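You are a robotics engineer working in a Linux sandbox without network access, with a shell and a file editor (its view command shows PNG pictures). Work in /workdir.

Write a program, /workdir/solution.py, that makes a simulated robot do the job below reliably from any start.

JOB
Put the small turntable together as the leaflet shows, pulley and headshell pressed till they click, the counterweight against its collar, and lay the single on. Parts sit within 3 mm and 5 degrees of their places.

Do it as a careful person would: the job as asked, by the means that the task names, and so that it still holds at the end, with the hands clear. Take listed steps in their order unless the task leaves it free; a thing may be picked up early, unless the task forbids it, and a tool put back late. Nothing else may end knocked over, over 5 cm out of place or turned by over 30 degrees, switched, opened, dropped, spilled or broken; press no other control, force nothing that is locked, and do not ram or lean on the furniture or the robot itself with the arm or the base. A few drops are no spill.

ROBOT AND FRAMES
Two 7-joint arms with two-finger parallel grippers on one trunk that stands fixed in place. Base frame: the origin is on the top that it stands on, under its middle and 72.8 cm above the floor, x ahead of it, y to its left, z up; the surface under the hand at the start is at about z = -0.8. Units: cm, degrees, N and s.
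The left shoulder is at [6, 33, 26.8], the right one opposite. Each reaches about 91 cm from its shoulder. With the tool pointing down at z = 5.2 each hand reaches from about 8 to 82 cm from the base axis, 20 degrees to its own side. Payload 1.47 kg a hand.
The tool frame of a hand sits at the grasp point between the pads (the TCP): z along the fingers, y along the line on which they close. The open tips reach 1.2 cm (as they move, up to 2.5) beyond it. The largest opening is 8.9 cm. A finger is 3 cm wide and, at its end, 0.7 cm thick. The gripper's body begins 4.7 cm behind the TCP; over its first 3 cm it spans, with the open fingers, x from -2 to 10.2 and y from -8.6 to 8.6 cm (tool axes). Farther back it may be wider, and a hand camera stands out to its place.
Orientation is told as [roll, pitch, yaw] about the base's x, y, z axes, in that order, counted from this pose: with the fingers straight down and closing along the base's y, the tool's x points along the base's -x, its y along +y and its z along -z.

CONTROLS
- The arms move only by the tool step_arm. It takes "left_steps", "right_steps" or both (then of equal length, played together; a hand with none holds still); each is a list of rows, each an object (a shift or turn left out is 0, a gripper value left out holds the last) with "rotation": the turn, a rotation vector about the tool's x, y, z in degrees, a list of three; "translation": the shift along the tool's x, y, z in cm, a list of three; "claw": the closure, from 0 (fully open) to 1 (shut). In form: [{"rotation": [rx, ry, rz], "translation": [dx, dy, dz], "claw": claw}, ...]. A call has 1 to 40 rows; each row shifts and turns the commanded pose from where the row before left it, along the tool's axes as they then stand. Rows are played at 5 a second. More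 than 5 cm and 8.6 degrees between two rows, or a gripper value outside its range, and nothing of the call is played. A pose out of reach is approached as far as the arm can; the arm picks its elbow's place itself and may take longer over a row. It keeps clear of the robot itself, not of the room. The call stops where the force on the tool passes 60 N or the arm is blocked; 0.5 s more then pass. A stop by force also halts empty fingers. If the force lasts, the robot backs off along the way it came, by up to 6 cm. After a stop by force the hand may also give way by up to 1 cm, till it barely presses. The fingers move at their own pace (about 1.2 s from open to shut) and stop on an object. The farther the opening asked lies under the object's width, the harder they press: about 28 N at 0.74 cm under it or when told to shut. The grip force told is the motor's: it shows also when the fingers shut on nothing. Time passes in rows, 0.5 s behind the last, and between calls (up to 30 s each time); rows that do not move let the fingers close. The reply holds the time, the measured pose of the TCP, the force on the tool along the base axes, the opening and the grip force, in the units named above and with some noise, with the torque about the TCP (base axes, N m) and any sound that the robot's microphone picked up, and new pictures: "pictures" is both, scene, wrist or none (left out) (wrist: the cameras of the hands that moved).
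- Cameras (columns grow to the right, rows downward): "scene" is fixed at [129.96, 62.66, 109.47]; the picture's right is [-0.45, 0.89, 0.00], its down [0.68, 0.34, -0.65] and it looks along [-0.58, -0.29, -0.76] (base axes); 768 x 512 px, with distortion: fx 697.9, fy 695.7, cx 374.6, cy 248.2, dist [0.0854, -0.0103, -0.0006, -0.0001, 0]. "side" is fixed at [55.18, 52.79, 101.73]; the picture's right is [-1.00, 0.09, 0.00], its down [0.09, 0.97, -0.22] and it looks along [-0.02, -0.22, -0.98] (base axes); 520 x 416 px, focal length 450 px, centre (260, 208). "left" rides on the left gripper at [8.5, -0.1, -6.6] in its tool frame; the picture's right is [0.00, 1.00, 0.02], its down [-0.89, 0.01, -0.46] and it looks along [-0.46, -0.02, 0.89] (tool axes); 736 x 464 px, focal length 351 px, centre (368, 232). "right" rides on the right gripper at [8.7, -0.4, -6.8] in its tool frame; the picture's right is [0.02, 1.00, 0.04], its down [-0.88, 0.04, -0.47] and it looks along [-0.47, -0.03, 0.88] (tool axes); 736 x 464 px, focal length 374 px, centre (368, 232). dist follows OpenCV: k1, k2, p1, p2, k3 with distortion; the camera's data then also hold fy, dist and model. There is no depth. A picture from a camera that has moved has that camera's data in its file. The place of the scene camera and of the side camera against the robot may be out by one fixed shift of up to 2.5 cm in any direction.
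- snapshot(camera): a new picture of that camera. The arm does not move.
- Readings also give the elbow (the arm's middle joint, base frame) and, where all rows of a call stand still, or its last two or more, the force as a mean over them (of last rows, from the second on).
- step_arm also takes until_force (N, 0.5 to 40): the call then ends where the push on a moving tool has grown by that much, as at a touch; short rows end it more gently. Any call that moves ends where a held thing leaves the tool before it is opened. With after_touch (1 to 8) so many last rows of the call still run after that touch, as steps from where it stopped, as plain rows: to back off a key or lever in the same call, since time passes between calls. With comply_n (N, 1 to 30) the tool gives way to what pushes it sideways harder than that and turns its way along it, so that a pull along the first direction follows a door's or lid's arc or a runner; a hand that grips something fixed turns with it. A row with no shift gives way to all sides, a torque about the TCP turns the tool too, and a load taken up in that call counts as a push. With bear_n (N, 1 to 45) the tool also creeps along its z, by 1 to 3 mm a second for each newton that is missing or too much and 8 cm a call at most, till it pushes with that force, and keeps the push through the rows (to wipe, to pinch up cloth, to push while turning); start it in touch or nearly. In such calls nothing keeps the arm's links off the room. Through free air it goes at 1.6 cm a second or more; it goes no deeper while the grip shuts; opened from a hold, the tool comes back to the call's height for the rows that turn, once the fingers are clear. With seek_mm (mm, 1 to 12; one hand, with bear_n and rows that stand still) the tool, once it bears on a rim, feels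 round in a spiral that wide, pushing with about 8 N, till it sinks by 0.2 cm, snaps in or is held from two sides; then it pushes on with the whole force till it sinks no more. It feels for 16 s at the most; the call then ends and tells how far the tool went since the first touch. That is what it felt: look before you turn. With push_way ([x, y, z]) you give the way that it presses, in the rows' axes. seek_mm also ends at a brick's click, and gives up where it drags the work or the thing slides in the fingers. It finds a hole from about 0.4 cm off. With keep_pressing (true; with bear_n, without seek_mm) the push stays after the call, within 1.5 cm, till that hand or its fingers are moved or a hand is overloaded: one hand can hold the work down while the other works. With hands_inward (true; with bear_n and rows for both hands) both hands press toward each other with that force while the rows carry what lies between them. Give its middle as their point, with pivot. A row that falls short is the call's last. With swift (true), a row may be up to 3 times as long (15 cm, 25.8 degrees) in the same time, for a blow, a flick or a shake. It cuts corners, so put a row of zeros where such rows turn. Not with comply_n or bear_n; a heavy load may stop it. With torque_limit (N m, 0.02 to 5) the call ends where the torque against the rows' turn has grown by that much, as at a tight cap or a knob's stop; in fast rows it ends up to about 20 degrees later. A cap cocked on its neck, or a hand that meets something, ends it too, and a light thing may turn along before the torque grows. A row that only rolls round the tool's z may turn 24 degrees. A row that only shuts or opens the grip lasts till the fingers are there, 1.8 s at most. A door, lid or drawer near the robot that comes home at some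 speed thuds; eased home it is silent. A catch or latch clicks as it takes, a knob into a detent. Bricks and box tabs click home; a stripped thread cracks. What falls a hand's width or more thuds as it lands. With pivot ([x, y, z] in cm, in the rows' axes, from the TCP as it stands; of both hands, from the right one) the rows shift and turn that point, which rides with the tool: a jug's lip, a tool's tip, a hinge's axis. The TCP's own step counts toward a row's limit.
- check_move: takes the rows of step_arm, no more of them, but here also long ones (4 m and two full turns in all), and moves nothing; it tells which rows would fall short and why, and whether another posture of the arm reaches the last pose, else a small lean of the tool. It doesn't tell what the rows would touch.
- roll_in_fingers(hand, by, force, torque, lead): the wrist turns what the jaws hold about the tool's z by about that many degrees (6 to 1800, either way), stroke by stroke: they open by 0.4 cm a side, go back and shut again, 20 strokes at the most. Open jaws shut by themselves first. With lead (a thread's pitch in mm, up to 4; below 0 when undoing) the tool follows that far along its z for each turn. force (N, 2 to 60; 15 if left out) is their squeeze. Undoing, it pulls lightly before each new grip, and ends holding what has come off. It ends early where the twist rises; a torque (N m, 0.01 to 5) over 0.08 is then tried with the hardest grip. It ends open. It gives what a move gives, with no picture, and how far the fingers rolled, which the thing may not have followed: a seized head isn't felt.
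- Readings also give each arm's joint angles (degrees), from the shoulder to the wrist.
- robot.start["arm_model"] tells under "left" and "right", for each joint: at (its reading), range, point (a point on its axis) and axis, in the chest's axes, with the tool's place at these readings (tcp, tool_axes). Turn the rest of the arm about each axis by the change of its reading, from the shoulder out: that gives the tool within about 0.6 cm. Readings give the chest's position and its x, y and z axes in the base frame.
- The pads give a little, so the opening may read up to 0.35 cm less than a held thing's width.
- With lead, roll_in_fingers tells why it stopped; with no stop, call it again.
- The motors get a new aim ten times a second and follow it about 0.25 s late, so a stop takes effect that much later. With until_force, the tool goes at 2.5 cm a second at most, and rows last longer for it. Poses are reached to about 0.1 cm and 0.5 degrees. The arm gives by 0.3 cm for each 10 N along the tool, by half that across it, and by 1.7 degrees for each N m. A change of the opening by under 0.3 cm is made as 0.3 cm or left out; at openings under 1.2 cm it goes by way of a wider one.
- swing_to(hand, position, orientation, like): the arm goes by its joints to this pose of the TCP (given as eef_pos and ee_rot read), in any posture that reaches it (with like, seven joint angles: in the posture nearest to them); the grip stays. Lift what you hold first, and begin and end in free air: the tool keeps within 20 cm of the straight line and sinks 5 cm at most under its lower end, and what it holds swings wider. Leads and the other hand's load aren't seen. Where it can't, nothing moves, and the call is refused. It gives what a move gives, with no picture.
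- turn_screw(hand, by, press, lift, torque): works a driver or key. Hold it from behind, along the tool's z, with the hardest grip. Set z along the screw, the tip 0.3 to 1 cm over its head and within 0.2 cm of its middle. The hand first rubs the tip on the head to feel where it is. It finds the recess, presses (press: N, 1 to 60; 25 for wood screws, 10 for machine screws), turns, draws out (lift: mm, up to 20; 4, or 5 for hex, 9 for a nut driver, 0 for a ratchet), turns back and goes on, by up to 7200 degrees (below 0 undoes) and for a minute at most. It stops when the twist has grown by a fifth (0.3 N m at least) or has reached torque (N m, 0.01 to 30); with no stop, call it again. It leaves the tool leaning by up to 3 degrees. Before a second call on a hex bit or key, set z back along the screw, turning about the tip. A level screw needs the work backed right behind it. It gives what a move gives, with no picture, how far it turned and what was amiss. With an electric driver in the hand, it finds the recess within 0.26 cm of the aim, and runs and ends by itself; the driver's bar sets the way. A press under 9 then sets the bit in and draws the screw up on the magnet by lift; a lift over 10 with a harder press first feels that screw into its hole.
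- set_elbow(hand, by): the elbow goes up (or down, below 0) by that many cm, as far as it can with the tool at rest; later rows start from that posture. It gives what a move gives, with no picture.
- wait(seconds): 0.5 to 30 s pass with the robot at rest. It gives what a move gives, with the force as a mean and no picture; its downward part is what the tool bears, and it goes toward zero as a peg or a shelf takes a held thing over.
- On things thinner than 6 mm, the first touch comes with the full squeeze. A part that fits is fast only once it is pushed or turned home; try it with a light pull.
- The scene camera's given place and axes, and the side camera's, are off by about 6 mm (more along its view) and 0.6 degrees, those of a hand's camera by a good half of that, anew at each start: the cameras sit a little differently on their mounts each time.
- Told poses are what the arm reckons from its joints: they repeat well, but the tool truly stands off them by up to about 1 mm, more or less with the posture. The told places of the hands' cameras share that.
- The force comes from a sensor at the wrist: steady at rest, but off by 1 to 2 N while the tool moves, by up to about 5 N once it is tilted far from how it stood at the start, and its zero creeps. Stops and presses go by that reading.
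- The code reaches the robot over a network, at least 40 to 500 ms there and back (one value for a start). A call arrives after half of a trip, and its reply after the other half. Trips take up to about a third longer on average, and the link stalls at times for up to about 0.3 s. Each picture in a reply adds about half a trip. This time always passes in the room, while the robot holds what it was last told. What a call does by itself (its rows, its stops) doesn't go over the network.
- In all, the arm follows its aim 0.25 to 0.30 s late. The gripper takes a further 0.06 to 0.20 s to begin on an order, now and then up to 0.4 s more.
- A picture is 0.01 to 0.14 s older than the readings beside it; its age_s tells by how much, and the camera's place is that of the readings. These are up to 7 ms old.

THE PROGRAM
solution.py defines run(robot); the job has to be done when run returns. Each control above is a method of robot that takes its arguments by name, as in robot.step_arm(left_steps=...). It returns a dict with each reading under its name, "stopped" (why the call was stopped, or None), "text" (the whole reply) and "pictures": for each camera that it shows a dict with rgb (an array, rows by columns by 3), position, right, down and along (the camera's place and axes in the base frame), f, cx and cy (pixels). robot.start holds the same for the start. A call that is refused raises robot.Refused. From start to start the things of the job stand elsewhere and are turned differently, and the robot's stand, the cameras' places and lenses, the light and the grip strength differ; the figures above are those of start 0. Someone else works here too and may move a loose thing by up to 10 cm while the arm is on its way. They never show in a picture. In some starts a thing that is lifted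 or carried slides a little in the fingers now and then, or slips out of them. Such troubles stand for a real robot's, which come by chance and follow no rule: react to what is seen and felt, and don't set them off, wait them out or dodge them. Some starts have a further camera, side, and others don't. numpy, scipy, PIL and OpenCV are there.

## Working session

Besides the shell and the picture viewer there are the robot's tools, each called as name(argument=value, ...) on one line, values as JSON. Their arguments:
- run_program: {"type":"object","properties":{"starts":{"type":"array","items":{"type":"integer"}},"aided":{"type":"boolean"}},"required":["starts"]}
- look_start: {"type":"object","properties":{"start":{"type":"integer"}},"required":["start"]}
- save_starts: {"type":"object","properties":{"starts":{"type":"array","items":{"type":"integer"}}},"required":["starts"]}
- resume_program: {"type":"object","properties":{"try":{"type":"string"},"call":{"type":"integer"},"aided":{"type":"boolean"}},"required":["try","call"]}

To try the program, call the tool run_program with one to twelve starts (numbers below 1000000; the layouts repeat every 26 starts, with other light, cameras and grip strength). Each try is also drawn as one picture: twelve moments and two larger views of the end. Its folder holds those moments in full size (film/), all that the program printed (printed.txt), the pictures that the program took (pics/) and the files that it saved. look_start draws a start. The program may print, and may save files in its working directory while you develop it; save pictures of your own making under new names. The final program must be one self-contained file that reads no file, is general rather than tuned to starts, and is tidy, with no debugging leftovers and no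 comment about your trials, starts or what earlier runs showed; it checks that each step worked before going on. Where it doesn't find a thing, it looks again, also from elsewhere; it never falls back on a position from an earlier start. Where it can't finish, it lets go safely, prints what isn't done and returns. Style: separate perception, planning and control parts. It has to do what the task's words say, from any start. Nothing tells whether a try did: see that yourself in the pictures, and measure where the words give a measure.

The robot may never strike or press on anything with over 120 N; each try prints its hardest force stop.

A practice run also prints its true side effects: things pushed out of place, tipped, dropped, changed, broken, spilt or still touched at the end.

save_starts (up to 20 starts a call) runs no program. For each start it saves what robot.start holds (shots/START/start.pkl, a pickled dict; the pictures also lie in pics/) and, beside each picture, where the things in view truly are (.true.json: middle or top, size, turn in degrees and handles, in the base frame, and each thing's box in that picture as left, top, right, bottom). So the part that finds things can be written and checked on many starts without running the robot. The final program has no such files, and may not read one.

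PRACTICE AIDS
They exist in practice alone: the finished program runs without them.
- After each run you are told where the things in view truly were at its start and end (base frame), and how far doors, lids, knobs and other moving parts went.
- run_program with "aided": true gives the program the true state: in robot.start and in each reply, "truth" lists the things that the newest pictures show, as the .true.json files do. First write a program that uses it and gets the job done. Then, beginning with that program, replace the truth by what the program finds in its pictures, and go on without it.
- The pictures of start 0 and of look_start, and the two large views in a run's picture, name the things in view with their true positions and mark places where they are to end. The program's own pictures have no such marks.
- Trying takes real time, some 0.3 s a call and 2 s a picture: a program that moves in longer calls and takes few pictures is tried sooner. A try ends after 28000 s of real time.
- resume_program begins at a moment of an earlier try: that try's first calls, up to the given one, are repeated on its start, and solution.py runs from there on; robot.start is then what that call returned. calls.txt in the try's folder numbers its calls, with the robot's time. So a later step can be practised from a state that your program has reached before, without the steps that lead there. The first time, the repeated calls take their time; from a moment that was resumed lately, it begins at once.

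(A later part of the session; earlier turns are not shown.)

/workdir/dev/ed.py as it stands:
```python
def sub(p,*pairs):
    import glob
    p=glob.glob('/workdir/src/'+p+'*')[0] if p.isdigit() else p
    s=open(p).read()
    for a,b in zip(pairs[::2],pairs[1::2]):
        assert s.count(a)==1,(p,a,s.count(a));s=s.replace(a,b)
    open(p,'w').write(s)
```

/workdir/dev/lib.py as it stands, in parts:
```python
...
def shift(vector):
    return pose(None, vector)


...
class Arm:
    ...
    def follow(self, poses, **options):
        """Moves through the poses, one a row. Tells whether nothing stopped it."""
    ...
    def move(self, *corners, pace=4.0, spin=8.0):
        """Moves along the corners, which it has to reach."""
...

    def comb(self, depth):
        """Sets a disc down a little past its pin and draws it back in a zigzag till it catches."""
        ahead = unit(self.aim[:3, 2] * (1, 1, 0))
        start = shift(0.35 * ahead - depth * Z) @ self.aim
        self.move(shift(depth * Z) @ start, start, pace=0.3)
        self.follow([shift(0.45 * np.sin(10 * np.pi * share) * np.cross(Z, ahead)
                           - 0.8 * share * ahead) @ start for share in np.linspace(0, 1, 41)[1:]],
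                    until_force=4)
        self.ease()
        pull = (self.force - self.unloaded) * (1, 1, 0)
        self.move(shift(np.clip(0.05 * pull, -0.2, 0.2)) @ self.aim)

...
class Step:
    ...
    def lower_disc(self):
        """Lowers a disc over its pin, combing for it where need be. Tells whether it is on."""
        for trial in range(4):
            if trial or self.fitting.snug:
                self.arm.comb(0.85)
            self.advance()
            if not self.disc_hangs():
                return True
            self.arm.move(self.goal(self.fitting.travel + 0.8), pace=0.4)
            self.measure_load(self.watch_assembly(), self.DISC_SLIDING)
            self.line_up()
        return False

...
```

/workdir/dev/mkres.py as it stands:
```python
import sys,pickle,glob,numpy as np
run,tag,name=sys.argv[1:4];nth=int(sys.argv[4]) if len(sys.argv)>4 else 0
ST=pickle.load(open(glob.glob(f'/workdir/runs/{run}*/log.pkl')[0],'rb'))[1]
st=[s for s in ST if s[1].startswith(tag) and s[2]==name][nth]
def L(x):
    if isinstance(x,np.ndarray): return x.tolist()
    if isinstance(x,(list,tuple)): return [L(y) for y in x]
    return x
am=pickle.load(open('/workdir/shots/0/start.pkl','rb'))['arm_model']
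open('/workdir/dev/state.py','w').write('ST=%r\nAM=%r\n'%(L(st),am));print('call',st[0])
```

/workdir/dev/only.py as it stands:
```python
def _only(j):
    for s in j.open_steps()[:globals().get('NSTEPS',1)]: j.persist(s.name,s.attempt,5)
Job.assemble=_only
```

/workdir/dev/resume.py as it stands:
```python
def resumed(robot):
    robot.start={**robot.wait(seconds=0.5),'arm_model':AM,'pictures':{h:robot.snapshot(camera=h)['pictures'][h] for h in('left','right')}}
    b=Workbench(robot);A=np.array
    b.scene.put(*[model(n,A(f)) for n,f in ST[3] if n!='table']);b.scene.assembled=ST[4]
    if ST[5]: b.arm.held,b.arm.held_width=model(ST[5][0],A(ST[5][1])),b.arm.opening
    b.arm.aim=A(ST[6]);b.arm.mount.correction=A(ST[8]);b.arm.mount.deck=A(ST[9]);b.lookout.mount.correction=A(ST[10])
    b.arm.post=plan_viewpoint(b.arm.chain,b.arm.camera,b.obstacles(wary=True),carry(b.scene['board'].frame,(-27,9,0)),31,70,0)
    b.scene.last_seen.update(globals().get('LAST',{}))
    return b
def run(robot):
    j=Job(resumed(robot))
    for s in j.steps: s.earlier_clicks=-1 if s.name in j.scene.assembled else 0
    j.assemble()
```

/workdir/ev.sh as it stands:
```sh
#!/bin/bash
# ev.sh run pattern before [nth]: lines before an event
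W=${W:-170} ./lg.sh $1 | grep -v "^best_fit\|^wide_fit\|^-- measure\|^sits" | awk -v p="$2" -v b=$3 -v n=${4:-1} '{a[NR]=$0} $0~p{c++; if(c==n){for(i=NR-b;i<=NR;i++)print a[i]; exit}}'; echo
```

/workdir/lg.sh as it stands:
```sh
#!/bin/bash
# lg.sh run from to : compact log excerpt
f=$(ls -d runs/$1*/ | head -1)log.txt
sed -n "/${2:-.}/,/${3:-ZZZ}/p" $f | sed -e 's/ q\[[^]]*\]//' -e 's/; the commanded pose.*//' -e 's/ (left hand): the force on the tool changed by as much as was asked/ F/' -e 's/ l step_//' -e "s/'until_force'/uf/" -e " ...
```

```bash
cd /workdir && ./ev.sh 054_start25 "fingers missed" 9; ./ev.sh 054_start77 "not to be made out" 14; grep -n "~ plinth" -B3 -A2 runs/054_start77/log.txt | cut -c1-170; W=170 ./lg.sh 054_start103 "attempt 0 single" "attempt 1 single" | head -70
```

```text
  #208 419.8 1  p[33.03,33.04,6.24] r[0.3,-14.8,141.4] F[-0.2,0.0,0.0] w2.76 
  #209 420.9 1  p[33.03,33.26,6.37] r[-0.1,-14.7,141.4] F[-0.1,-0.2,-0.3] w2.81 
  #210 422.0 1  p[33.17,33.2,6.37] r[0.1,-15.1,141.0] F[-0.1,-0.4,0.4] w2.76 
  #211 423.1 1  p[33.13,33.28,6.47] r[0.0,-15.0,141.5] F[-0.1,-0.1,-0.2] w2.81 
  ~ headshell [31.0, 34.0, 1.6] -> [25.4, 32.8, 1.6] -128.0 90
  #212 426.0 10 {uf: 7} p[32.56,33.78,3.56] r[0.1,-15.0,141.4] F[-0.2,-0.2,-0.1] w2.81 
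  #213 427.5 1  p[32.57,33.77,3.56] r[0.1,-15.0,141.4] F[-0.2,-0.3,0.1] w0.0 
  #214 429.0 3  p[32.57,33.77,3.56] r[0.0,-15.0,141.4] F[-0.1,-0.1,0.0] w0.0 
  #215 430.6 1  p[32.57,33.77,3.56] r[0.1,-15.0,141.4] F[-0.2,0.0,-0.1] w2.81 
!! headshell: the fingers missed it

track_part: counterweight [40.54 36.16  1.66] tilt 90.0 yaw 3.8 ERR [-0.06 -0.04 -0.14] (tilt 90 yaw -176.0) 
  #179 329.0 1  p[40.48,36.28,6.81] r[0.1,-15.0,-86.4] F[-0.1,0.4,0.8] w3.6 
  ~ counterweight [40.6, 36.2, 1.8] -> [40.9, 33.1, 1.8] -172.0 90
  #180 331.7 10 {uf: 7} p[40.63,35.47,3.92] r[0.0,-15.0,-86.3] F[0.2,0.7,0.7] w3.6 
  #181 333.2 1  p[40.59,35.45,3.9] r[0.0,-15.0,-86.4] F[-0.1,0.4,0.8] w2.38 
  #182 334.4 3  p[40.6,35.45,3.9] r[0.1,-15.0,-86.4] F[-0.1,0.5,0.9] w2.38 
  ~ counterweight [40.8, 33.1, 1.7] -> [40.8, 33.2, 5.7] -172.0 90
  #183 336.5 7  p[40.61,35.51,7.91] r[0.1,-14.9,-86.3] F[-0.2,0.6,0.0] w2.38 
-- offer counterweight @183
  ~ counterweight [40.8, 33.2, 5.7] -> [64.3, 10.6, 16.3] -55.0 90
  #184 344.8 35  p[62.35,9.33,18.44] r[1.4,-15.0,30.0] F[-0.3,0.5,-0.1] w2.38 
  #185 346.2 l swing 0  p[62.3,9.34,18.34] r[1.6,-15.1,30.0] F[-0.2,0.7,-0.1] w2.38 
  ~ counterweight [64.3, 10.6, 16.2] -> [67.3, 6.4, 17.5] -84.0 90
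  #186 348.1 6  p[64.92,6.24,19.65] r[1.7,-15.1,0.8] F[-0.2,0.5,-0.8] w2.38 
!! counterweight: it is not to be made out in the fingers

332-  ~ tone arm [55.1, 8.6, 10.7] -> [55.1, 8.7, 9.1] -86.0 90
333-  #164 292.2 l step_ 26 {'until_force': 4} p[58.92,8.83,10.78] r[1.5,19.9,4.0] F[1.0,-0.3,-0.2] w2.2 q[21,45,0,70,7,84,-156] stopped in row 19 (left hand): the force 
334-to_go: 0.66 
335:  ~ plinth [52.4, 18.1, 5.2] -> [52.2, 17.6, 5.2] -88.0 1
336-  ~ idler [49.6, 24.8, 6.9] -> [49.7, 24.4, 6.9] -28.0 1
337-  ~ hub [52.3, 21.6, 7.2] -> [52.2, 21.1, 7.2] 167.0 2
==== -- attempt 0 single @303 rss 240
sits: False [-5.7  26.05] 
-- take single @303
plan_picking: grasp 0 side 47 cost 0.1 (4s)
  #304 521.6 1  p[52.04,21.44,15.14] r[-1.5,1.3,168.1] F[-1.0,0.0,-0.3] w4.0 
  #305 525.3 15  p[64.79,27.65,10.09] r[56.0,0.0,-132.9] F[-1.7,1.1,-2.1] w4.0 
best_fit: 0.74 single [78.25 23.69  2.93] tilt 0.3 yaw -43.0 ERR [ 0.05 -0.01 -0.17] (tilt 0 yaw -16.0) 
track_part: single [78.23 23.67  2.92] tilt 0.0 yaw -43.0 ERR [ 0.03 -0.03 -0.18] (tilt 0 yaw -16.0) 
  #307 526.9 1  p[64.76,27.63,10.09] r[55.9,0.0,-132.9] F[-1.4,0.9,-2.1] w2.27 
  #308 528.6 5  p[69.54,31.89,6.03] r[56.0,0.0,-132.9] F[-1.5,1.0,-1.8] w2.27 
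best_fit: 0.74 single [78.28 23.59  2.92] tilt 0.3 yaw -43.0 ERR [ 0.08 -0.11 -0.18] (tilt 0 yaw -16.0) 
track_part: single [78.27 23.58  2.9 ] tilt 0.0 yaw -43.0 ERR [ 0.07 -0.12 -0.2 ] (tilt 0 yaw -16.0) 
  #310 529.7 1  p[69.56,31.78,6.05] r[55.9,0.0,-132.9] F[-1.4,0.8,-2.0] w2.27 
  #311 530.6 1  p[69.59,31.66,6.02] r[55.9,0.0,-132.9] F[-1.2,0.9,-1.9] w2.27 
  ~ single [78.2, 23.7, 3.1] -> [78.5, 23.4, 3.6] -16.0 9
  #312 535.7 22 {uf: 7} p[71.95,29.53,6.05] r[75.1,-0.3,-133.1] F[-1.9,1.3,-2.5] w2.27 
  #313 537.4 1  p[71.9,29.54,6.01] r[75.1,-0.3,-133.2] F[-1.8,1.3,-2.3] w0.15 
  #314 538.6 3  p[71.9,29.54,6.0] r[75.2,-0.3,-133.2] F[-1.8,1.3,-2.2] w0.15 
  ~ single [78.6, 23.3, 3.8] -> [78.8, 23.3, 11.2] -16.0 0
  #315 540.9 8  p[71.81,29.64,11.09] r[89.9,-0.1,-133.0] F[-2.7,2.2,-3.4] w0.15 
-- offer single @315
best_fit: 0.83 adaptor [52.2  21.5   9.09] tilt 1.6 yaw -86.8 ERR [ 0.    0.1  -0.31] (tilt 1 yaw 85.0) 
  ~ single [78.8, 23.3, 11.2] -> [22.6, 41.6, 16.2] 168.0 39
  #317 555.6 29  p[28.06,36.18,21.42] r[54.6,-18.1,57.0] F[-2.8,0.8,0.0] w0.15 
  ~ single [22.6, 41.6, 16.2] -> [22.5, 41.4, 16.4] 168.0 39
  #318 556.9 l swing 0  p[27.97,35.98,21.53] r[54.6,-18.1,57.2] F[-2.8,0.8,-0.3] w0.15 
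  ~ single [22.5, 41.4, 16.4] -> [52.4, 21.4, 13.8] 36.0 5
  #319 561.8 21  p[43.21,19.98,14.38] r[85.7,1.5,-82.0] F[-3.2,1.5,-2.6] w0.15 
  #320 562.9 l swing 0  p[43.22,19.99,14.42] r[85.7,1.5,-82.0] F[-3.2,1.5,-2.6] w0.15 
-- measure single @321 held [0.   0.   9.19]
best_fit: 0.86 single [52.33 21.21 13.77] tilt 4.6 yaw 8.1 ERR [-0.07 -0.19 -0.03] (tilt 5 yaw 36.0) 
wide_fit: 0.90 single [52.34 21.21 13.76] tilt 4.6 yaw 8.1 ERR [-0.06 -0.19 -0.04] (tilt 5 yaw 36.0) 
measure_load: single [52.34 21.21 13.76] tilt 4.6 yaw 8.1 ERR [-0.06 -0.19 -0.04] (tilt 5 yaw 36.0) | held [-0.08  0.03  9.22] [-0.01  1.   -0.  ] 
  ~ single [52.4, 21.4, 13.8] -> [52.4, 21.6, 11.1] 36.0 5
  #322 564.8 3  p[43.15,20.22,11.77] r[85.6,1.0,-82.0] F[-3.1,1.6,-2.5] w0.15 
  #323 566.1 l swing 0  p[43.12,20.22,11.77] r[85.5,1.1,-81.6] F[-3.0,1.7,-2.5] w0.15 
-- measure single @324 held [-0.08  0.03  9.22]
best_fit: 0.87 single [52.21 21.47 11.06] tilt 4.6 yaw 8.5 ERR [-0.09 -0.13 -0.04] (tilt 5 yaw 36.0) 
wide_fit: 0.87 single [52.2  21.43 11.08] tilt 4.6 yaw 8.5 ERR [-0.1  -0.17 -0.02] (tilt 5 yaw 36.0) 
measure_load: single [52.2  21.43 11.08] tilt 4.6 yaw 8.5 ERR [-0.1  -0.17 -0.02] (tilt 5 yaw 36.0) | held [-0.14  0.03  9.18] [-0.01  1.   -0.  ] 
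  ~ single [52.3, 21.6, 11.1] -> [52.4, 21.7, 10.6] 36.0 5
  #325 567.6 2  p[43.19,20.25,11.29] r[85.5,1.1,-81.6] F[-3.2,1.7,-2.7] w0.15 
  #326 568.5 1  p[43.17,20.23,11.26] r[85.5,0.6,-81.6] F[-3.4,1.8,-2.9] w0.15 
  #327 569.4 1  p[43.14,20.34,11.3] r[85.6,0.6,-81.6] F[-3.5,1.8,-2.6] w0.15 
  #328 570.2 1  p[43.11,20.29,11.28] r[84.9,1.0,-82.2] F[-3.2,1.7,-2.7] w0.15 
  #329 571.1 1  p[43.11,20.27,11.25] r[85.4,0.6,-81.6] F[-3.2,1.6,-2.7] w0.15 
-- push_home single @329
  #330 572.3 3  p[43.12,20.26,11.26] r[85.4,0.6,-81.7] F[-3.3,1.6,-2.7] w0.15 
  ~ single [52.4, 21.7, 10.6] -> [52.8, 21.8, 10.2] 36.0 3
  #331 574.4 7  p[43.58,20.34,10.56] r[86.0,0.6,-81.6] F[-3.8,1.9,0.9] w0.15 
  ~ adaptor [52.2, 21.4, 9.4] -> [51.9, 21.4, 9.4] 86.0 3
  ~ single [52.8, 21.8, 10.2] -> [52.3, 21.7, 10.2] 35.0 2
  #332 580.4 40 {uf: 4} p[43.02,20.36,10.57] r[86.0,0.5,-82.0] F[-2.8,0.3,0.7] w0.2 stopped in row 27 F
  #333 581.3 1  p[42.98,20.35,10.57] r[86.0,0.5,-81.9] F[-2.0,0.1,0.5] w0.2 
  #334 582.1 1  p[43.01,20.29,10.56] r[85.9,0.5,-81.9] F[-2.8,0.5,0.3] w0.2 
to_go: 0.77 
  #335 584.7 12 {uf: 4} p[43.03,20.27,10.25] r[86.8,0.5,-81.8] F[-3.0,0.9,2.1] w0.2 stopped in row 10 F
wide_fit: 0.87 single [52.19 21.45 10.12] tilt 0.5 yaw 8.2 ERR [-0.11 -0.15 -0.08] (tilt 0 yaw 36.0) 
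  ~ single [52.3, 21.6, 10.2] -> [52.4, 21.8, 10.7] 36.0 6
  #337 587.0 6  p[43.18,20.34,11.62] r[84.0,1.0,-81.5] F[-3.2,1.7,-3.0] w0.15 
-- measure single @338 held [-0.14  0.03  9.18]
best_fit: 0.88 single [52.27 21.59 10.71] tilt 6.0 yaw 8.6 ERR [-0.13 -0.21  0.01] (tilt 6 yaw 36.0) 
wide_fit: 0.88 single [52.27 21.6  10.71] tilt 5.8 yaw 8.6 ERR [-0.13 -0.2   0.01] (tilt 6 yaw 36.0) 
measure_load: single [52.27 21.6  10.71] tilt 5.8 yaw 8.6 ERR [-0.13 -0.2   0.01] (tilt 6 yaw 36.0) | held [-0.11  0.05  9.22] [-0.01  1.   -0.01] 
  ~ single [52.4, 21.8, 10.7] -> [52.3, 21.7, 10.3] 36.0 6
  #339 588.4 1  p[43.08,20.32,11.19] r[84.1,0.9,-81.5] F[-3.1,1.7,-2.5] w0.15 
  #340 589.2 1  p[43.12,20.21,11.14] r[84.5,1.0,-81.5] F[-2.9,1.6,-3.0] w0.15 
  ~ single [52.3, 21.6, 10.3] -> [52.8, 21.7, 10.2] 36.0 3
  #341 591.3 7  p[43.53,20.3,10.56] r[85.5,1.0,-81.3] F[-3.5,2.4,2.4] w0.2 
  ~ single [52.8, 21.7, 10.2] -> [52.2, 21.6, 10.2] 35.0 3
```

```bash
cd /workdir && W=130 ./lg.sh 054_start103 "#341 " "inspect" | grep -v "^best_fit\|^-- measure\|^wide_fit" | grep "~\|uf\|^--\|!!\|====" | head -120; sed -n 318,350p runs/054_start77/log.txt | cut -c1-220 | grep -v "^best_fit\|^wide"
```

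```text
  ~ single [52.8, 21.7, 10.2] -> [52.2, 21.6, 10.2] 35.0 3
  #342 599.0 40 {uf: 4} p[42.93,20.29,10.58] r[85.7,0.6,-82.1] F[-2.2,0.3,0.5] w0.2 stopped in row 36 F
  #345 603.4 11 {uf: 4} p[42.93,20.21,10.14] r[86.2,1.2,-81.7] F[-3.6,0.8,2.7] w0.25 stopped in row 10 F
  ~ single [52.2, 21.6, 10.2] -> [52.3, 21.7, 10.6] 35.0 6
  ~ single [52.3, 21.7, 10.5] -> [52.3, 21.6, 10.2] 35.0 6
  ~ single [52.3, 21.8, 10.3] -> [52.3, 21.7, 10.6] 36.0 5
  ~ single [52.4, 21.7, 10.6] -> [52.8, 21.7, 10.2] 36.0 3
  ~ single [52.8, 21.7, 10.2] -> [52.2, 21.7, 10.2] 35.0 3
  #355 618.9 40 {uf: 4} p[42.97,20.33,10.61] r[85.8,0.8,-81.7] F[-1.4,0.8,0.3] w0.2 stopped in row 27 F
  #358 623.5 11 {uf: 4} p[43.03,20.22,10.12] r[86.5,1.1,-81.5] F[-3.0,1.2,2.3] w0.25 stopped in row 11 F
  ~ single [52.3, 21.6, 10.2] -> [52.4, 21.8, 10.7] 36.0 6
  ~ single [52.4, 21.8, 10.7] -> [52.3, 21.8, 10.3] 35.0 6
  ~ single [52.3, 21.6, 10.6] -> [52.8, 21.7, 10.1] 35.0 3
  ~ adaptor [52.2, 21.4, 9.4] -> [51.9, 21.5, 9.4] 82.0 3
  ~ single [52.8, 21.7, 10.1] -> [52.0, 21.6, 10.1] 35.0 3
  #368 640.5 40 {uf: 4} p[42.71,20.28,10.53] r[85.9,0.8,-82.1] F[-2.6,0.7,0.5] w0.15 stopped in row 36 F
  #371 644.7 11 {uf: 4} p[42.76,20.15,10.22] r[86.6,0.6,-82.2] F[-3.9,0.3,2.5] w0.2 stopped in row 10 F
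  ~ single [52.1, 21.4, 10.1] -> [52.3, 21.9, 10.8] 36.0 6
  ~ single [52.3, 21.9, 10.8] -> [52.4, 21.9, 10.3] 36.0 6
  ~ single [52.3, 21.7, 10.3] -> [52.3, 21.7, 11.1] 35.0 6
!! single: it did not go on
==== -- attempt 1 single @377 rss 240
-- offer single @379
  ~ single [52.3, 21.7, 11.1] -> [52.3, 21.7, 13.6] 41.0 6
  ~ single [52.3, 21.7, 13.6] -> [52.3, 21.7, 10.9] 41.0 5
  ~ single [52.3, 21.7, 10.9] -> [52.3, 21.7, 10.4] 41.0 5
-- push_home single @385
  ~ single [52.3, 21.7, 10.4] -> [52.8, 21.9, 10.2] 41.0 2
  ~ adaptor [52.2, 21.4, 9.4] -> [51.9, 21.4, 9.4] 82.0 4
  ~ single [52.8, 21.9, 10.2] -> [52.3, 21.7, 10.2] 40.0 2
  #388 669.8 40 {uf: 4} p[43.13,19.6,10.5] r[86.1,0.7,-77.1] F[-2.3,1.0,0.8] w0.2 stopped in row 28 F
  #391 674.0 11 {uf: 4} p[43.21,19.58,10.13] r[86.6,1.0,-76.4] F[-3.4,1.3,2.5] w0.25 stopped in row 9 F
  ~ single [52.4, 21.8, 10.2] -> [52.3, 21.6, 10.7] 40.0 6
  ~ single [52.3, 21.6, 10.7] -> [52.3, 21.7, 10.2] 40.0 6
  ~ single [52.4, 21.7, 10.5] -> [52.8, 21.8, 10.2] 40.0 3
  ~ single [52.8, 21.8, 10.2] -> [52.1, 21.6, 10.2] 40.0 2
  #399 689.7 40 {uf: 4} p[42.95,19.57,10.55] r[86.1,1.0,-77.1] F[-2.7,0.1,0.3] w0.2 stopped in row 36 F
  #402 694.4 11 {uf: 4} p[43.02,19.59,10.04] r[86.7,1.1,-77.2] F[-3.4,1.3,2.5] w0.25 stopped in row 11 F
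  ~ single [52.2, 21.6, 10.2] -> [52.2, 21.8, 10.7] 41.0 6
  ~ single [52.2, 21.8, 10.7] -> [52.3, 21.7, 10.3] 40.0 6
  ~ single [52.3, 21.8, 10.4] -> [52.7, 21.8, 10.2] 40.0 3
  ~ single [52.7, 21.8, 10.2] -> [52.0, 21.4, 10.1] 40.0 3
  #409 710.0 40 {uf: 4} p[42.81,19.31,10.55] r[85.5,1.4,-76.9] F[-3.0,0.5,0.3] w0.15 
  #412 714.5 12 {uf: 4} p[42.82,19.26,10.34] r[86.1,1.1,-77.0] F[-3.0,1.1,1.6] w0.2 stopped in row 9 F
  ~ platter [52.0, 21.3, 8.2] -> [52.2, 21.5, 8.2] 104.0 1
  ~ adaptor [51.9, 21.3, 9.4] -> [52.1, 21.5, 9.4] 82.0 1
  ~ single [52.0, 21.3, 10.1] -> [52.4, 21.7, 10.8] 40.0 6
  ~ single [52.4, 21.7, 10.8] -> [52.4, 21.8, 10.3] 40.0 6
  ~ single [52.4, 21.8, 10.6] -> [52.8, 21.8, 10.2] 40.0 3
  ~ adaptor [52.2, 21.4, 9.4] -> [51.9, 21.5, 9.4] 80.0 2
  ~ single [52.8, 21.8, 10.2] -> [52.2, 21.7, 10.2] 39.0 3
  #422 730.0 40 {uf: 4} p[43.0,19.66,10.61] r[86.2,1.3,-77.2] F[-2.9,0.7,0.7] w0.15 stopped in row 28 F
  #425 734.5 12 {uf: 4} p[43.09,19.6,10.17] r[87.1,1.1,-77.4] F[-3.2,0.5,2.8] w0.25 stopped in row 11 F
  ~ single [52.3, 21.6, 10.2] -> [52.3, 21.9, 10.7] 41.0 6
  ~ single [52.3, 21.9, 10.7] -> [52.3, 21.9, 10.3] 41.0 6
  ~ single [52.4, 21.7, 10.6] -> [52.4, 21.6, 11.3] 40.0 5
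!! single: it did not go on
==== -- attempt 2 single @434 rss 240
-- put_back single @436
  ~ single [52.4, 21.6, 11.3] -> [65.3, 10.0, 23.4] -41.0 28
  ~ single [65.3, 10.0, 23.4] -> [79.6, 22.8, 6.0] -15.0 18
  ~ single [79.6, 22.8, 6.0] -> [79.7, 22.7, 3.5] -15.0 15
  #439 766.3 18 {uf: 4} p[71.92,29.55,6.1] r[75.1,0.0,-133.2] F[-2.0,1.0,-2.0] w0.15 
-- take single @451
  ~ single [79.7, 22.7, 3.4] -> [80.4, 22.1, 4.1] -14.0 23
  #461 803.8 22 {uf: 7} p[75.02,28.38,8.76] r[57.4,-4.8,-138.0] F[-1.3,0.9,-1.8] w2.25 
  ~ single [80.4, 22.1, 4.1] -> [80.7, 22.0, 4.6] -14.0 27
  ~ single [80.7, 22.0, 4.6] -> [81.2, 21.6, 17.8] -16.0 0
-- offer single @464
  ~ single [81.2, 21.6, 17.8] -> [31.0, 45.5, 19.8] 147.0 42
  ~ single [31.1, 45.5, 19.8] -> [52.5, 21.6, 13.8] 41.0 5
  ~ single [52.5, 21.6, 13.8] -> [52.3, 21.5, 11.1] 41.0 5
  ~ single [52.3, 21.6, 11.1] -> [52.2, 21.6, 10.6] 41.0 5
-- push_home single @474
  ~ single [52.3, 21.6, 10.6] -> [52.6, 21.6, 10.1] 41.0 3
  ~ single [52.6, 21.6, 10.1] -> [51.8, 21.5, 9.8] 41.0 4
  #477 845.0 40 {uf: 4} p[42.46,19.92,10.43] r[85.6,0.7,-81.8] F[-2.8,0.8,-2.6] w0.15 
  ~ single [51.8, 21.5, 9.8] -> [51.9, 21.5, 9.2] 41.0 3
  #479 848.5 10 {uf: 4} p[42.56,19.96,9.6] r[86.1,0.7,-81.7] F[-0.9,1.7,-0.7] w0.15 
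-- let_go single @481
  ~ single [51.9, 21.4, 9.2] -> [52.0, 21.4, 8.8] 40.0 2
==== -- inspect single @484
  #158 snap left v39
-- measure tone arm @158 held [-0.85 -0.02  1.58]
measure_load: tone arm [55.12  8.55 11.31] tilt 1.3 yaw -176.9 ERR [ 0.02 -0.05 -0.19] (tilt 90 yaw -87.0) | held [-0.83 -0.05  1.58] [ 0.34 -0.   -0.94] 
  ~ tone arm [55.1, 8.6, 11.5] -> [55.2, 8.7, 10.7] -87.0 90
  #159 283.7 l step_ 2  p[59.0,8.8,12.37] r[1.8,20.2,3.7] F[-0.4,0.6,0.3] w2.2 q[22,45,0,67,7,87,-156] 
  #160 284.6 l step_ 1  p[58.9,8.76,12.23] r[1.8,20.2,4.2] F[-0.4,0.6,0.4] w2.2 q[22,45,0,68,7,86,-156] 
  #161 285.5 l step_ 1  p[58.98,8.79,12.36] r[2.1,19.8,3.8] F[-0.4,0.7,0.2] w2.2 q[22,45,0,68,6,86,-156] 
  #162 286.3 l step_ 1  p[58.91,8.81,12.38] r[1.8,20.2,4.2] F[-0.2,0.6,0.4] w2.2 q[22,45,0,68,7,86,-156] 
-- push_home tone arm @162
  #163 287.6 l step_ 3  p[58.89,8.78,12.34] r[1.8,20.2,4.2] F[-0.3,0.7,0.2] w2.2 q[22,45,0,68,7,87,-156] 
to_go: 2.22 
  ~ tone arm [55.1, 8.6, 10.7] -> [55.1, 8.7, 9.1] -86.0 90
  #164 292.2 l step_ 26 {'until_force': 4} p[58.92,8.83,10.78] r[1.5,19.9,4.0] F[1.0,-0.3,-0.2] w2.2 q[21,45,0,70,7,84,-156] stopped in row 19 (left hand): the force on the tool changed by as much as was asked; the comma
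to_go: 0.66 
  ~ plinth [52.4, 18.1, 5.2] -> [52.2, 17.6, 5.2] -88.0 1
  ~ idler [49.6, 24.8, 6.9] -> [49.7, 24.4, 6.9] -28.0 1
  ~ hub [52.3, 21.6, 7.2] -> [52.2, 21.1, 7.2] 167.0 2
  ~ platter [52.3, 21.6, 8.2] -> [52.2, 21.0, 8.2] 104.0 2
  ~ tone arm [55.1, 8.7, 9.1] -> [54.7, 8.1, 8.4] -89.0 90
  ~ pulley [48.2, 26.6, 6.8] -> [48.3, 26.2, 6.8] 10.0 1
  #165 304.1 l step_ 5 {'bear_n': 8,'seek_mm': 3} p[58.49,8.13,9.97] r[1.6,19.5,2.4] F[0.6,-2.1,7.2] w2.2 q[21,45,2,71,5,82,-156] the left tool went since the first touch: [-0.47, -0.74, -0.04]
to_go: -0.13 
  #166 304.9 l step_ 1 {'until_force': 4} p[58.49,8.13,9.98] r[1.6,19.5,2.4] F[0.4,-2.0,7.3] w2.2 q[21,45,2,71,5,82,-156] 
to_go: -0.12 
  #167 snap left v40
  #168 306.4 l step_ 1  p[58.49,8.14,9.98] r[1.6,19.5,2.3] F[0.4,-1.9,7.3] w2.2 q[21,45,2,71,5,82,-156] 
-- let_go tone arm @168
  #169 308.1 l step_ 1  p[58.48,8.15,9.97] r[1.6,19.5,2.4] F[0.0,0.7,0.5] w3.2 q[21,45,2,71,5,82,-156] 
  #170 310.2 l step_ 7  p[59.71,8.27,13.23] r[1.7,20.0,2.2] F[-0.1,0.8,0.9] w3.2 q[21,47,2,62,5,90,-156] 
```

```bash
cd /workdir && cat > /tmp/e.py <<'E'
exec(open('/workdir/dev/ed.py').read())
sub('80','''        for trial in range(4):
            if trial or self.fitting.snug:
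                self.arm.comb(0.85)
''','''        for trial, aside in enumerate((0, 0, -0.3, 0.3)):
            if trial or self.fitting.snug:
                self.arm.comb(0.85, aside)
''')
sub('60','''    def comb(self, depth):''','''    def comb(self, depth, aside):''','''        start = shift(0.35 * ahead - depth * Z) @ self.aim
        self.move(shift(depth * Z) @ start, start, pace=0.3)
        self.follow([shift(0.45 * np.sin(10 * np.pi * share) * np.cross(Z, ahead)
                           - 0.8 * share * ahead) @ start for share in np.linspace(0, 1, 41)[1:]],
                    until_force=4)
''','''        side = np.cross(Z, ahead)
        start = shift(0.35 * ahead + aside * side - depth * Z) @ self.aim
        self.move(shift(depth * Z) @ start, start, pace=0.3)
        self.follow([shift(0.45 * np.sin(10 * np.pi * share) * side - 0.8 * share * ahead) @ start
                     for share in np.linspace(0, 1, 41)[1:]], until_force=4)
''')
E
python3 /tmp/e.py; for d in runs/04[237]* runs/054*; do echo "$d $(sed -n '/offer single/,/push_home single/p' $d/log.txt | grep '^best_fit.*adaptor\|^measure_load' | sed 's/.*ERR \(\[[^]]*\]\).*/\1/' | sed -n '1p;3p' | paste -sd' ') combs $(sed -n '/push_home single/,/let_go single/p' $d/log.txt | grep -c ' 40 {')"; done
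```

```text
runs/042_start105 [-0.04  0.03 -0.04] [-0.04 -0.06  0.03] combs 1
runs/042_start130 [-0.01  0.08 -0.01] [-0.06  0.06 -0.1 ] combs 1
runs/042_start131 [-0.07  0.01  0.01] [-0.11  0.02 -0.1 ] combs 1
runs/042_start132 [-0.    0.05  0.03] [-0.09 -0.02  0.08] combs 1
runs/042_start133 [-0.1   0.05 -0.12] [-0.12  0.05 -0.05] combs 1
runs/042_start134 [-0.03  0.02 -0.  ] [-0.05  0.06  0.06] combs 1
runs/042_start135 [ 0.08  0.04 -0.01] [ 0.08 -0.02  0.18] combs 1
runs/042_start136 [0.02 0.1  0.07] [ 0.02  0.11 -0.01] combs 1
runs/042_start137 [-0.04 -0.   -0.06] [-0.04 -0.07 -0.02] combs 1
runs/042_start138 [ 0.11  0.17 -0.14] [ 0.01  0.14 -0.03] combs 1
runs/042_start139 [ 0.03 -0.03  0.01] [ 0.01  0.01 -0.14] combs 1
runs/042_start140 [ 0.06  0.05 -0.02] [ 0.06  0.07 -0.14] combs 1
runs/043_start130 [-0.19  0.09  0.01] [-0.18  0.03  0.08] combs 1
runs/043_start141 [-0.08  0.03 -0.1 ] [-0.1   0.09 -0.13] combs 1
runs/043_start142 [ 0.06  0.03 -0.08] [0.03 0.04 0.  ] combs 1
runs/043_start156 [-0.01  0.01  0.04] combs 0
runs/047_start157  combs 0
runs/047_start158 [-0.01 -0.02  0.03] [0.09 0.09 0.  ] combs 1
runs/047_start159 [ 0.01  0.16 -0.07] [-0.    0.08  0.02] combs 1
runs/047_start160 [-0.04 -0.03  0.05] [-0.02  0.06 -0.01] combs 1
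runs/047_start161 [ 0.01  0.01 -0.06] [ 0.04 -0.04 -0.04] combs 1
runs/047_start162 [-0.    0.04 -0.02] [-0.    0.05  0.04] combs 1
runs/047_start163  combs 0
runs/054_start103 [ 0.    0.1  -0.31] [-0.1  -0.17 -0.02] combs 9
runs/054_start25 [-0.16  0.18 -0.23] [-0.18  0.04 -0.13] combs 1
runs/054_start51 [ 0.    0.01 -0.05] [ 0.02  0.14 -0.18] combs 1
runs/054_start77 [ 0.04  0.02 -0.01] [-0.03 -0.02  0.05] combs 1
```

```bash
cd /workdir && for s in 103 25; do echo == $s; grep '^====\|^find_plinth\|^best_fit.*\(plinth\|board\)\|^find_small\|^track_part' runs/054_start$s/log.txt | sed 's/ (tilt.*//; s/ rss.*//; s/\[[^]]*\] tilt/tilt/' | cut -c1-100 | awk '/^track_part/{if(p==$2)next;p=$2}1'| head -56; done
```

```text
== 103
find_plinth: plinth tilt 0.0 yaw -86.7 ERR [-0.    0.03 -0.15]
find_small_part: hub hub tilt 0.0 yaw 0.0 ERR [ 0.06  0.01 -0.28]
find_small_part: adaptor adaptor tilt 0.0 yaw 0.0 ERR [-0.    0.04 -0.26]
find_small_part: headshell headshell tilt 0.0 yaw 142.2 ERR [-0.04  0.08 -0.16]
find_small_part: idler idler tilt 20.2 yaw 0.4 ERR [ 0.03  0.09 -0.22]
find_small_part: counterweight counterweight tilt 90.0 yaw 3.6 ERR [-0.09  0.02 -0.28]
find_small_part: pulley pulley tilt 0.0 yaw -0.0 ERR [-0.06  0.13 -0.26]
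==== -- attempt 0 pulley @25
track_part: pulley tilt 0.0 yaw 5.1 ERR [-0.06  0.05 -0.26]
best_fit: 0.89 plinth tilt 1.4 yaw -86.7 ERR [-0.04  0.07 -0.3 ]
best_fit: 0.80 plinth tilt 1.4 yaw -86.7 ERR [-0.03  0.08 -0.25]
==== -- attempt 0 idler @58
track_part: idler tilt 19.8 yaw -52.5 ERR [-0.04  0.03 -0.15]
best_fit: 0.83 plinth tilt 1.4 yaw -86.8 ERR [-0.04  0.13 -0.27]
best_fit: 0.80 plinth tilt 1.5 yaw -86.8 ERR [-0.03  0.11 -0.24]
==== -- attempt 0 hub @85
track_part: hub tilt 0.0 yaw 36.5 ERR [ 0.06  0.03 -0.28]
best_fit: 0.86 plinth tilt 1.6 yaw -86.7 ERR [-0.    0.06 -0.24]
best_fit: 0.84 plinth tilt 1.5 yaw -86.8 ERR [-0.01  0.06 -0.23]
==== -- attempt 0 platter @111
track_part: platter tilt 0.0 yaw -129.0 ERR [-0.08 -0.01 -0.18]
==== -- attempt 0 tone arm @148
track_part: tone arm tilt 0.0 yaw 93.8 ERR [ 0.06  0.11 -0.27]
best_fit: 0.76 plinth tilt 1.7 yaw -86.5 ERR [-0.16  0.13 -0.19]
best_fit: 0.79 plinth tilt 1.9 yaw -86.5 ERR [-0.15  0.13 -0.17]
==== -- attempt 0 counterweight @179
track_part: counterweight tilt 90.0 yaw -175.9 ERR [-0.06 -0.01 -0.27]
best_fit: 0.84 plinth tilt 1.9 yaw -86.7 ERR [-0.02  0.14 -0.25]
best_fit: 0.77 plinth tilt 1.8 yaw -86.6 ERR [-0.03  0.1  -0.19]
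best_fit: 0.80 plinth tilt 1.9 yaw -86.6 ERR [ 0.02  0.11 -0.17]
==== -- attempt 0 headshell @209
track_part: headshell tilt 0.0 yaw 142.2 ERR [-0.04  0.04 -0.18]
best_fit: 0.80 plinth tilt 1.8 yaw -86.8 ERR [-0.09  0.02 -0.29]
best_fit: 0.76 plinth tilt 1.6 yaw -86.7 ERR [-0.09  0.05 -0.2 ]
best_fit: 0.77 plinth tilt 1.5 yaw -86.5 ERR [-0.12  0.04 -0.22]
==== -- attempt 0 adaptor @280
track_part: adaptor tilt 0.0 yaw -16.3 ERR [-0.1  -0.01 -0.27]
best_fit: 0.61 plinth tilt 1.5 yaw -86.5 ERR [-0.13  0.09 -0.27]
best_fit: 0.50 plinth tilt 1.7 yaw -86.8 ERR [-0.07  0.05 -0.2 ]
==== -- attempt 0 single @303
track_part: single tilt 0.0 yaw -43.0 ERR [ 0.03 -0.03 -0.18]
==== -- attempt 1 single @377
best_fit: 0.48 board tilt 0.0 yaw 3.8 ERR [-0.02  0.09 -2.59]
==== -- attempt 2 single @434
best_fit: 0.56 board tilt 0.0 yaw 3.8 ERR [ 0.35  0.1  -2.59]
==== -- inspect single @484
best_fit: 0.61 plinth tilt 1.8 yaw -85.8 ERR [-0.02  0.1  -0.11]
== 25
find_plinth: plinth tilt 0.0 yaw -86.6 ERR [-0.06  0.08  0.21]
find_small_part: hub hub tilt 0.0 yaw -0.0 ERR [-0.07 -0.   -0.12]
find_small_part: adaptor adaptor tilt 0.0 yaw -0.0 ERR [-0.13  0.02 -0.1 ]
find_small_part: headshell headshell tilt 0.0 yaw 142.3 ERR [-0.06  0.04  0.01]
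find_small_part: idler idler tilt 21.1 yaw 0.4 ERR [-0.14  0.06 -0.07]
find_small_part: counterweight counterweight tilt 90.0 yaw -175.9 ERR [-0.16 -0.01 -0.09]
find_small_part: pulley pulley tilt 0.0 yaw -0.0 ERR [-0.14  0.06 -0.12]
==== -- attempt 0 pulley @26
track_part: pulley tilt 0.0 yaw -1.0 ERR [-0.12  0.1  -0.11]
best_fit: 0.82 plinth tilt 1.4 yaw -86.8 ERR [-0.04  0.1  -0.1 ]
best_fit: 0.82 plinth tilt 1.3 yaw -86.7 ERR [-0.02  0.11 -0.07]
==== -- attempt 0 idler @59
track_part: idler tilt 20.8 yaw -37.5 ERR [-0.1   0.06 -0.09]
best_fit: 0.83 plinth tilt 1.4 yaw -86.7 ERR [-0.06  0.12 -0.09]
best_fit: 0.83 plinth tilt 1.4 yaw -86.7 ERR [-0.03  0.09 -0.03]
==== -- attempt 0 hub @87
track_part: hub tilt 0.0 yaw 31.9 ERR [-0.02  0.04 -0.14]
best_fit: 0.87 plinth tilt 1.4 yaw -86.7 ERR [-0.02  0.07 -0.09]
best_fit: 0.87 plinth tilt 1.4 yaw -86.8 ERR [-0.03  0.07 -0.08]
==== -- attempt 0 platter @116
track_part: platter tilt 0.0 yaw -129.7 ERR [-0.04  0.03 -0.  ]
==== -- attempt 0 tone arm @142
track_part: tone arm tilt 0.0 yaw 96.1 ERR [-0.21  0.01 -0.12]
best_fit: 0.74 plinth tilt 1.7 yaw -86.6 ERR [-0.    0.03 -0.11]
best_fit: 0.77 plinth tilt 1.8 yaw -86.6 ERR [ 0.02  0.02 -0.1 ]
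==== -- attempt 0 counterweight @172
track_part: counterweight tilt 90.0 yaw 3.9 ERR [-0.15 -0.05 -0.12]
best_fit: 0.79 plinth tilt 1.8 yaw -86.6 ERR [ 0.04  0.07 -0.15]
best_fit: 0.75 plinth tilt 1.7 yaw -86.7 ERR [ 0.02  0.05 -0.01]
best_fit: 0.78 plinth tilt 1.7 yaw -87.0 ERR [ 0.09  0.12 -0.04]
==== -- attempt 0 headshell @201
track_part: headshell tilt 0.0 yaw 141.1 ERR [-0.01  0.09 -0.04]
==== -- attempt 1 headshell @215
best_fit: 0.75 board tilt 0.0 yaw 3.8 ERR [-0.37  0.03 -2.45]
find_small_part: headshell None 
find_small_part: headshell headshell tilt 0.0 yaw 142.6 ERR [-0.1  -0.    0.01]
best_fit: 0.73 plinth tilt 1.6 yaw -86.8 ERR [-0.15  0.13 -0.22]
best_fit: 0.70 plinth tilt 1.3 yaw -86.6 ERR [-0.12  0.1  -0.1 ]
best_fit: 0.74 plinth tilt 1.3 yaw -86.5 ERR [-0.15  0.06 -0.13]
==== -- attempt 0 adaptor @296
track_part: adaptor tilt 0.0 yaw -7.1 ERR [-0.12  0.03 -0.12]
best_fit: 0.61 plinth tilt 1.3 yaw -86.7 ERR [-0.09  0.1  -0.13]
best_fit: 0.50 plinth tilt 1.2 yaw -86.7 ERR [-0.06  0.11 -0.1 ]
==== -- attempt 0 single @321
track_part: single tilt 0.0 yaw -42.7 ERR [-0.06  0.08 -0.02]
==== -- inspect single @351
best_fit: 0.67 plinth tilt 1.5 yaw -86.7 ERR [-0.11  0.06  0.04]
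```

```bash
cd /workdir && python3 dev/mkres.py 054_start103 offer single && ./build.sh dev/dbg.py dev/state.py dev/resume.py dev/only.py dev/hook.py
```

```text
call 315
```

resume_program(try="054_start103", call=315, aided=true)

```text
start 103: the program ran to its end; ended at 658 s after 67 calls; force stops 0; side effects: deck single is still touched; picture: runs/055_start103/film.png
truly, at the start (base frame, cm): turntable plinth middle [52.4, 18.1, 5.2], turned -87.0 degrees; idler wheel middle [64.6, 42.4, 0.6], turned -38.0 degrees; platter hub middle [80.2, 36.5, 3.2], turned -83.0 degrees; teal platter middle [28.3, 20.3, 3.3], turned 67.0 degrees; tone arm middle [16.0, 24.3, 4.7], turned -176.0 degrees; counterweight middle [40.6, 36.2, 1.8], turned -176.0 degrees; centre adaptor middle [68.9, 39.3, 1.3], turned 80.0 degrees; vinyl single middle [78.2, 23.7, 3.1], turned -16.0 degrees; motor pulley middle [53.1, 36.3, 1.3], turned 65.0 degrees; headshell middle [31.0, 34.0, 1.6], turned -128.0 degrees; leaflet middle [50.1, -9.5, 12.9], turned -178.0 degrees; red work board middle [52.2, 25.7, 2.9], turned -176.0 degrees
truly, at the end (base frame, cm): turntable plinth middle [52.4, 18.0, 5.2], turned -86.0 degrees; idler wheel middle [49.5, 24.7, 6.9], turned -27.0 degrees; platter hub middle [52.1, 21.5, 7.2], turned 172.0 degrees; teal platter middle [52.2, 21.5, 8.2], turned 105.0 degrees; tone arm middle [55.2, 8.6, 8.4], turned -87.0 degrees; counterweight middle [61.6, 9.0, 9.3], turned -87.0 degrees; centre adaptor middle [52.1, 21.4, 9.4], turned 85.0 degrees; vinyl single middle [52.4, 21.6, 11.3], turned 36.0 degrees; headshell middle [46.0, 7.3, 9.2], turned -87.0 degrees; red work board middle [52.2, 25.7, 2.9], turned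 -176.0 degrees; leaflet middle [50.1, -9.5, 12.9], turned -178.0 degrees

    ~~~~~~~~~~~~~~~^^^^^^^^
  File "solution.py", line 2297, in take_stock
    self.put_back()
    ~~~~~~~~~~~~~^^
  File "solution.py", line 2735, in g
    t=time.time();r=f(*a,**k)
                    ~^^^^^^^^
  File "solution.py", line 2418, in put_back
    self.bench.travel(shift(3 * Z) @ self.taken_at)
                      ~~~~~~~~~~~~~^~~~~~~~~~~~~~~
ValueError: matmul: Input operand 1 does not have enough dimensions (has 0, gufunc core with signature (n?,k),(k,m?)->(n?,m?) requires 1)
```

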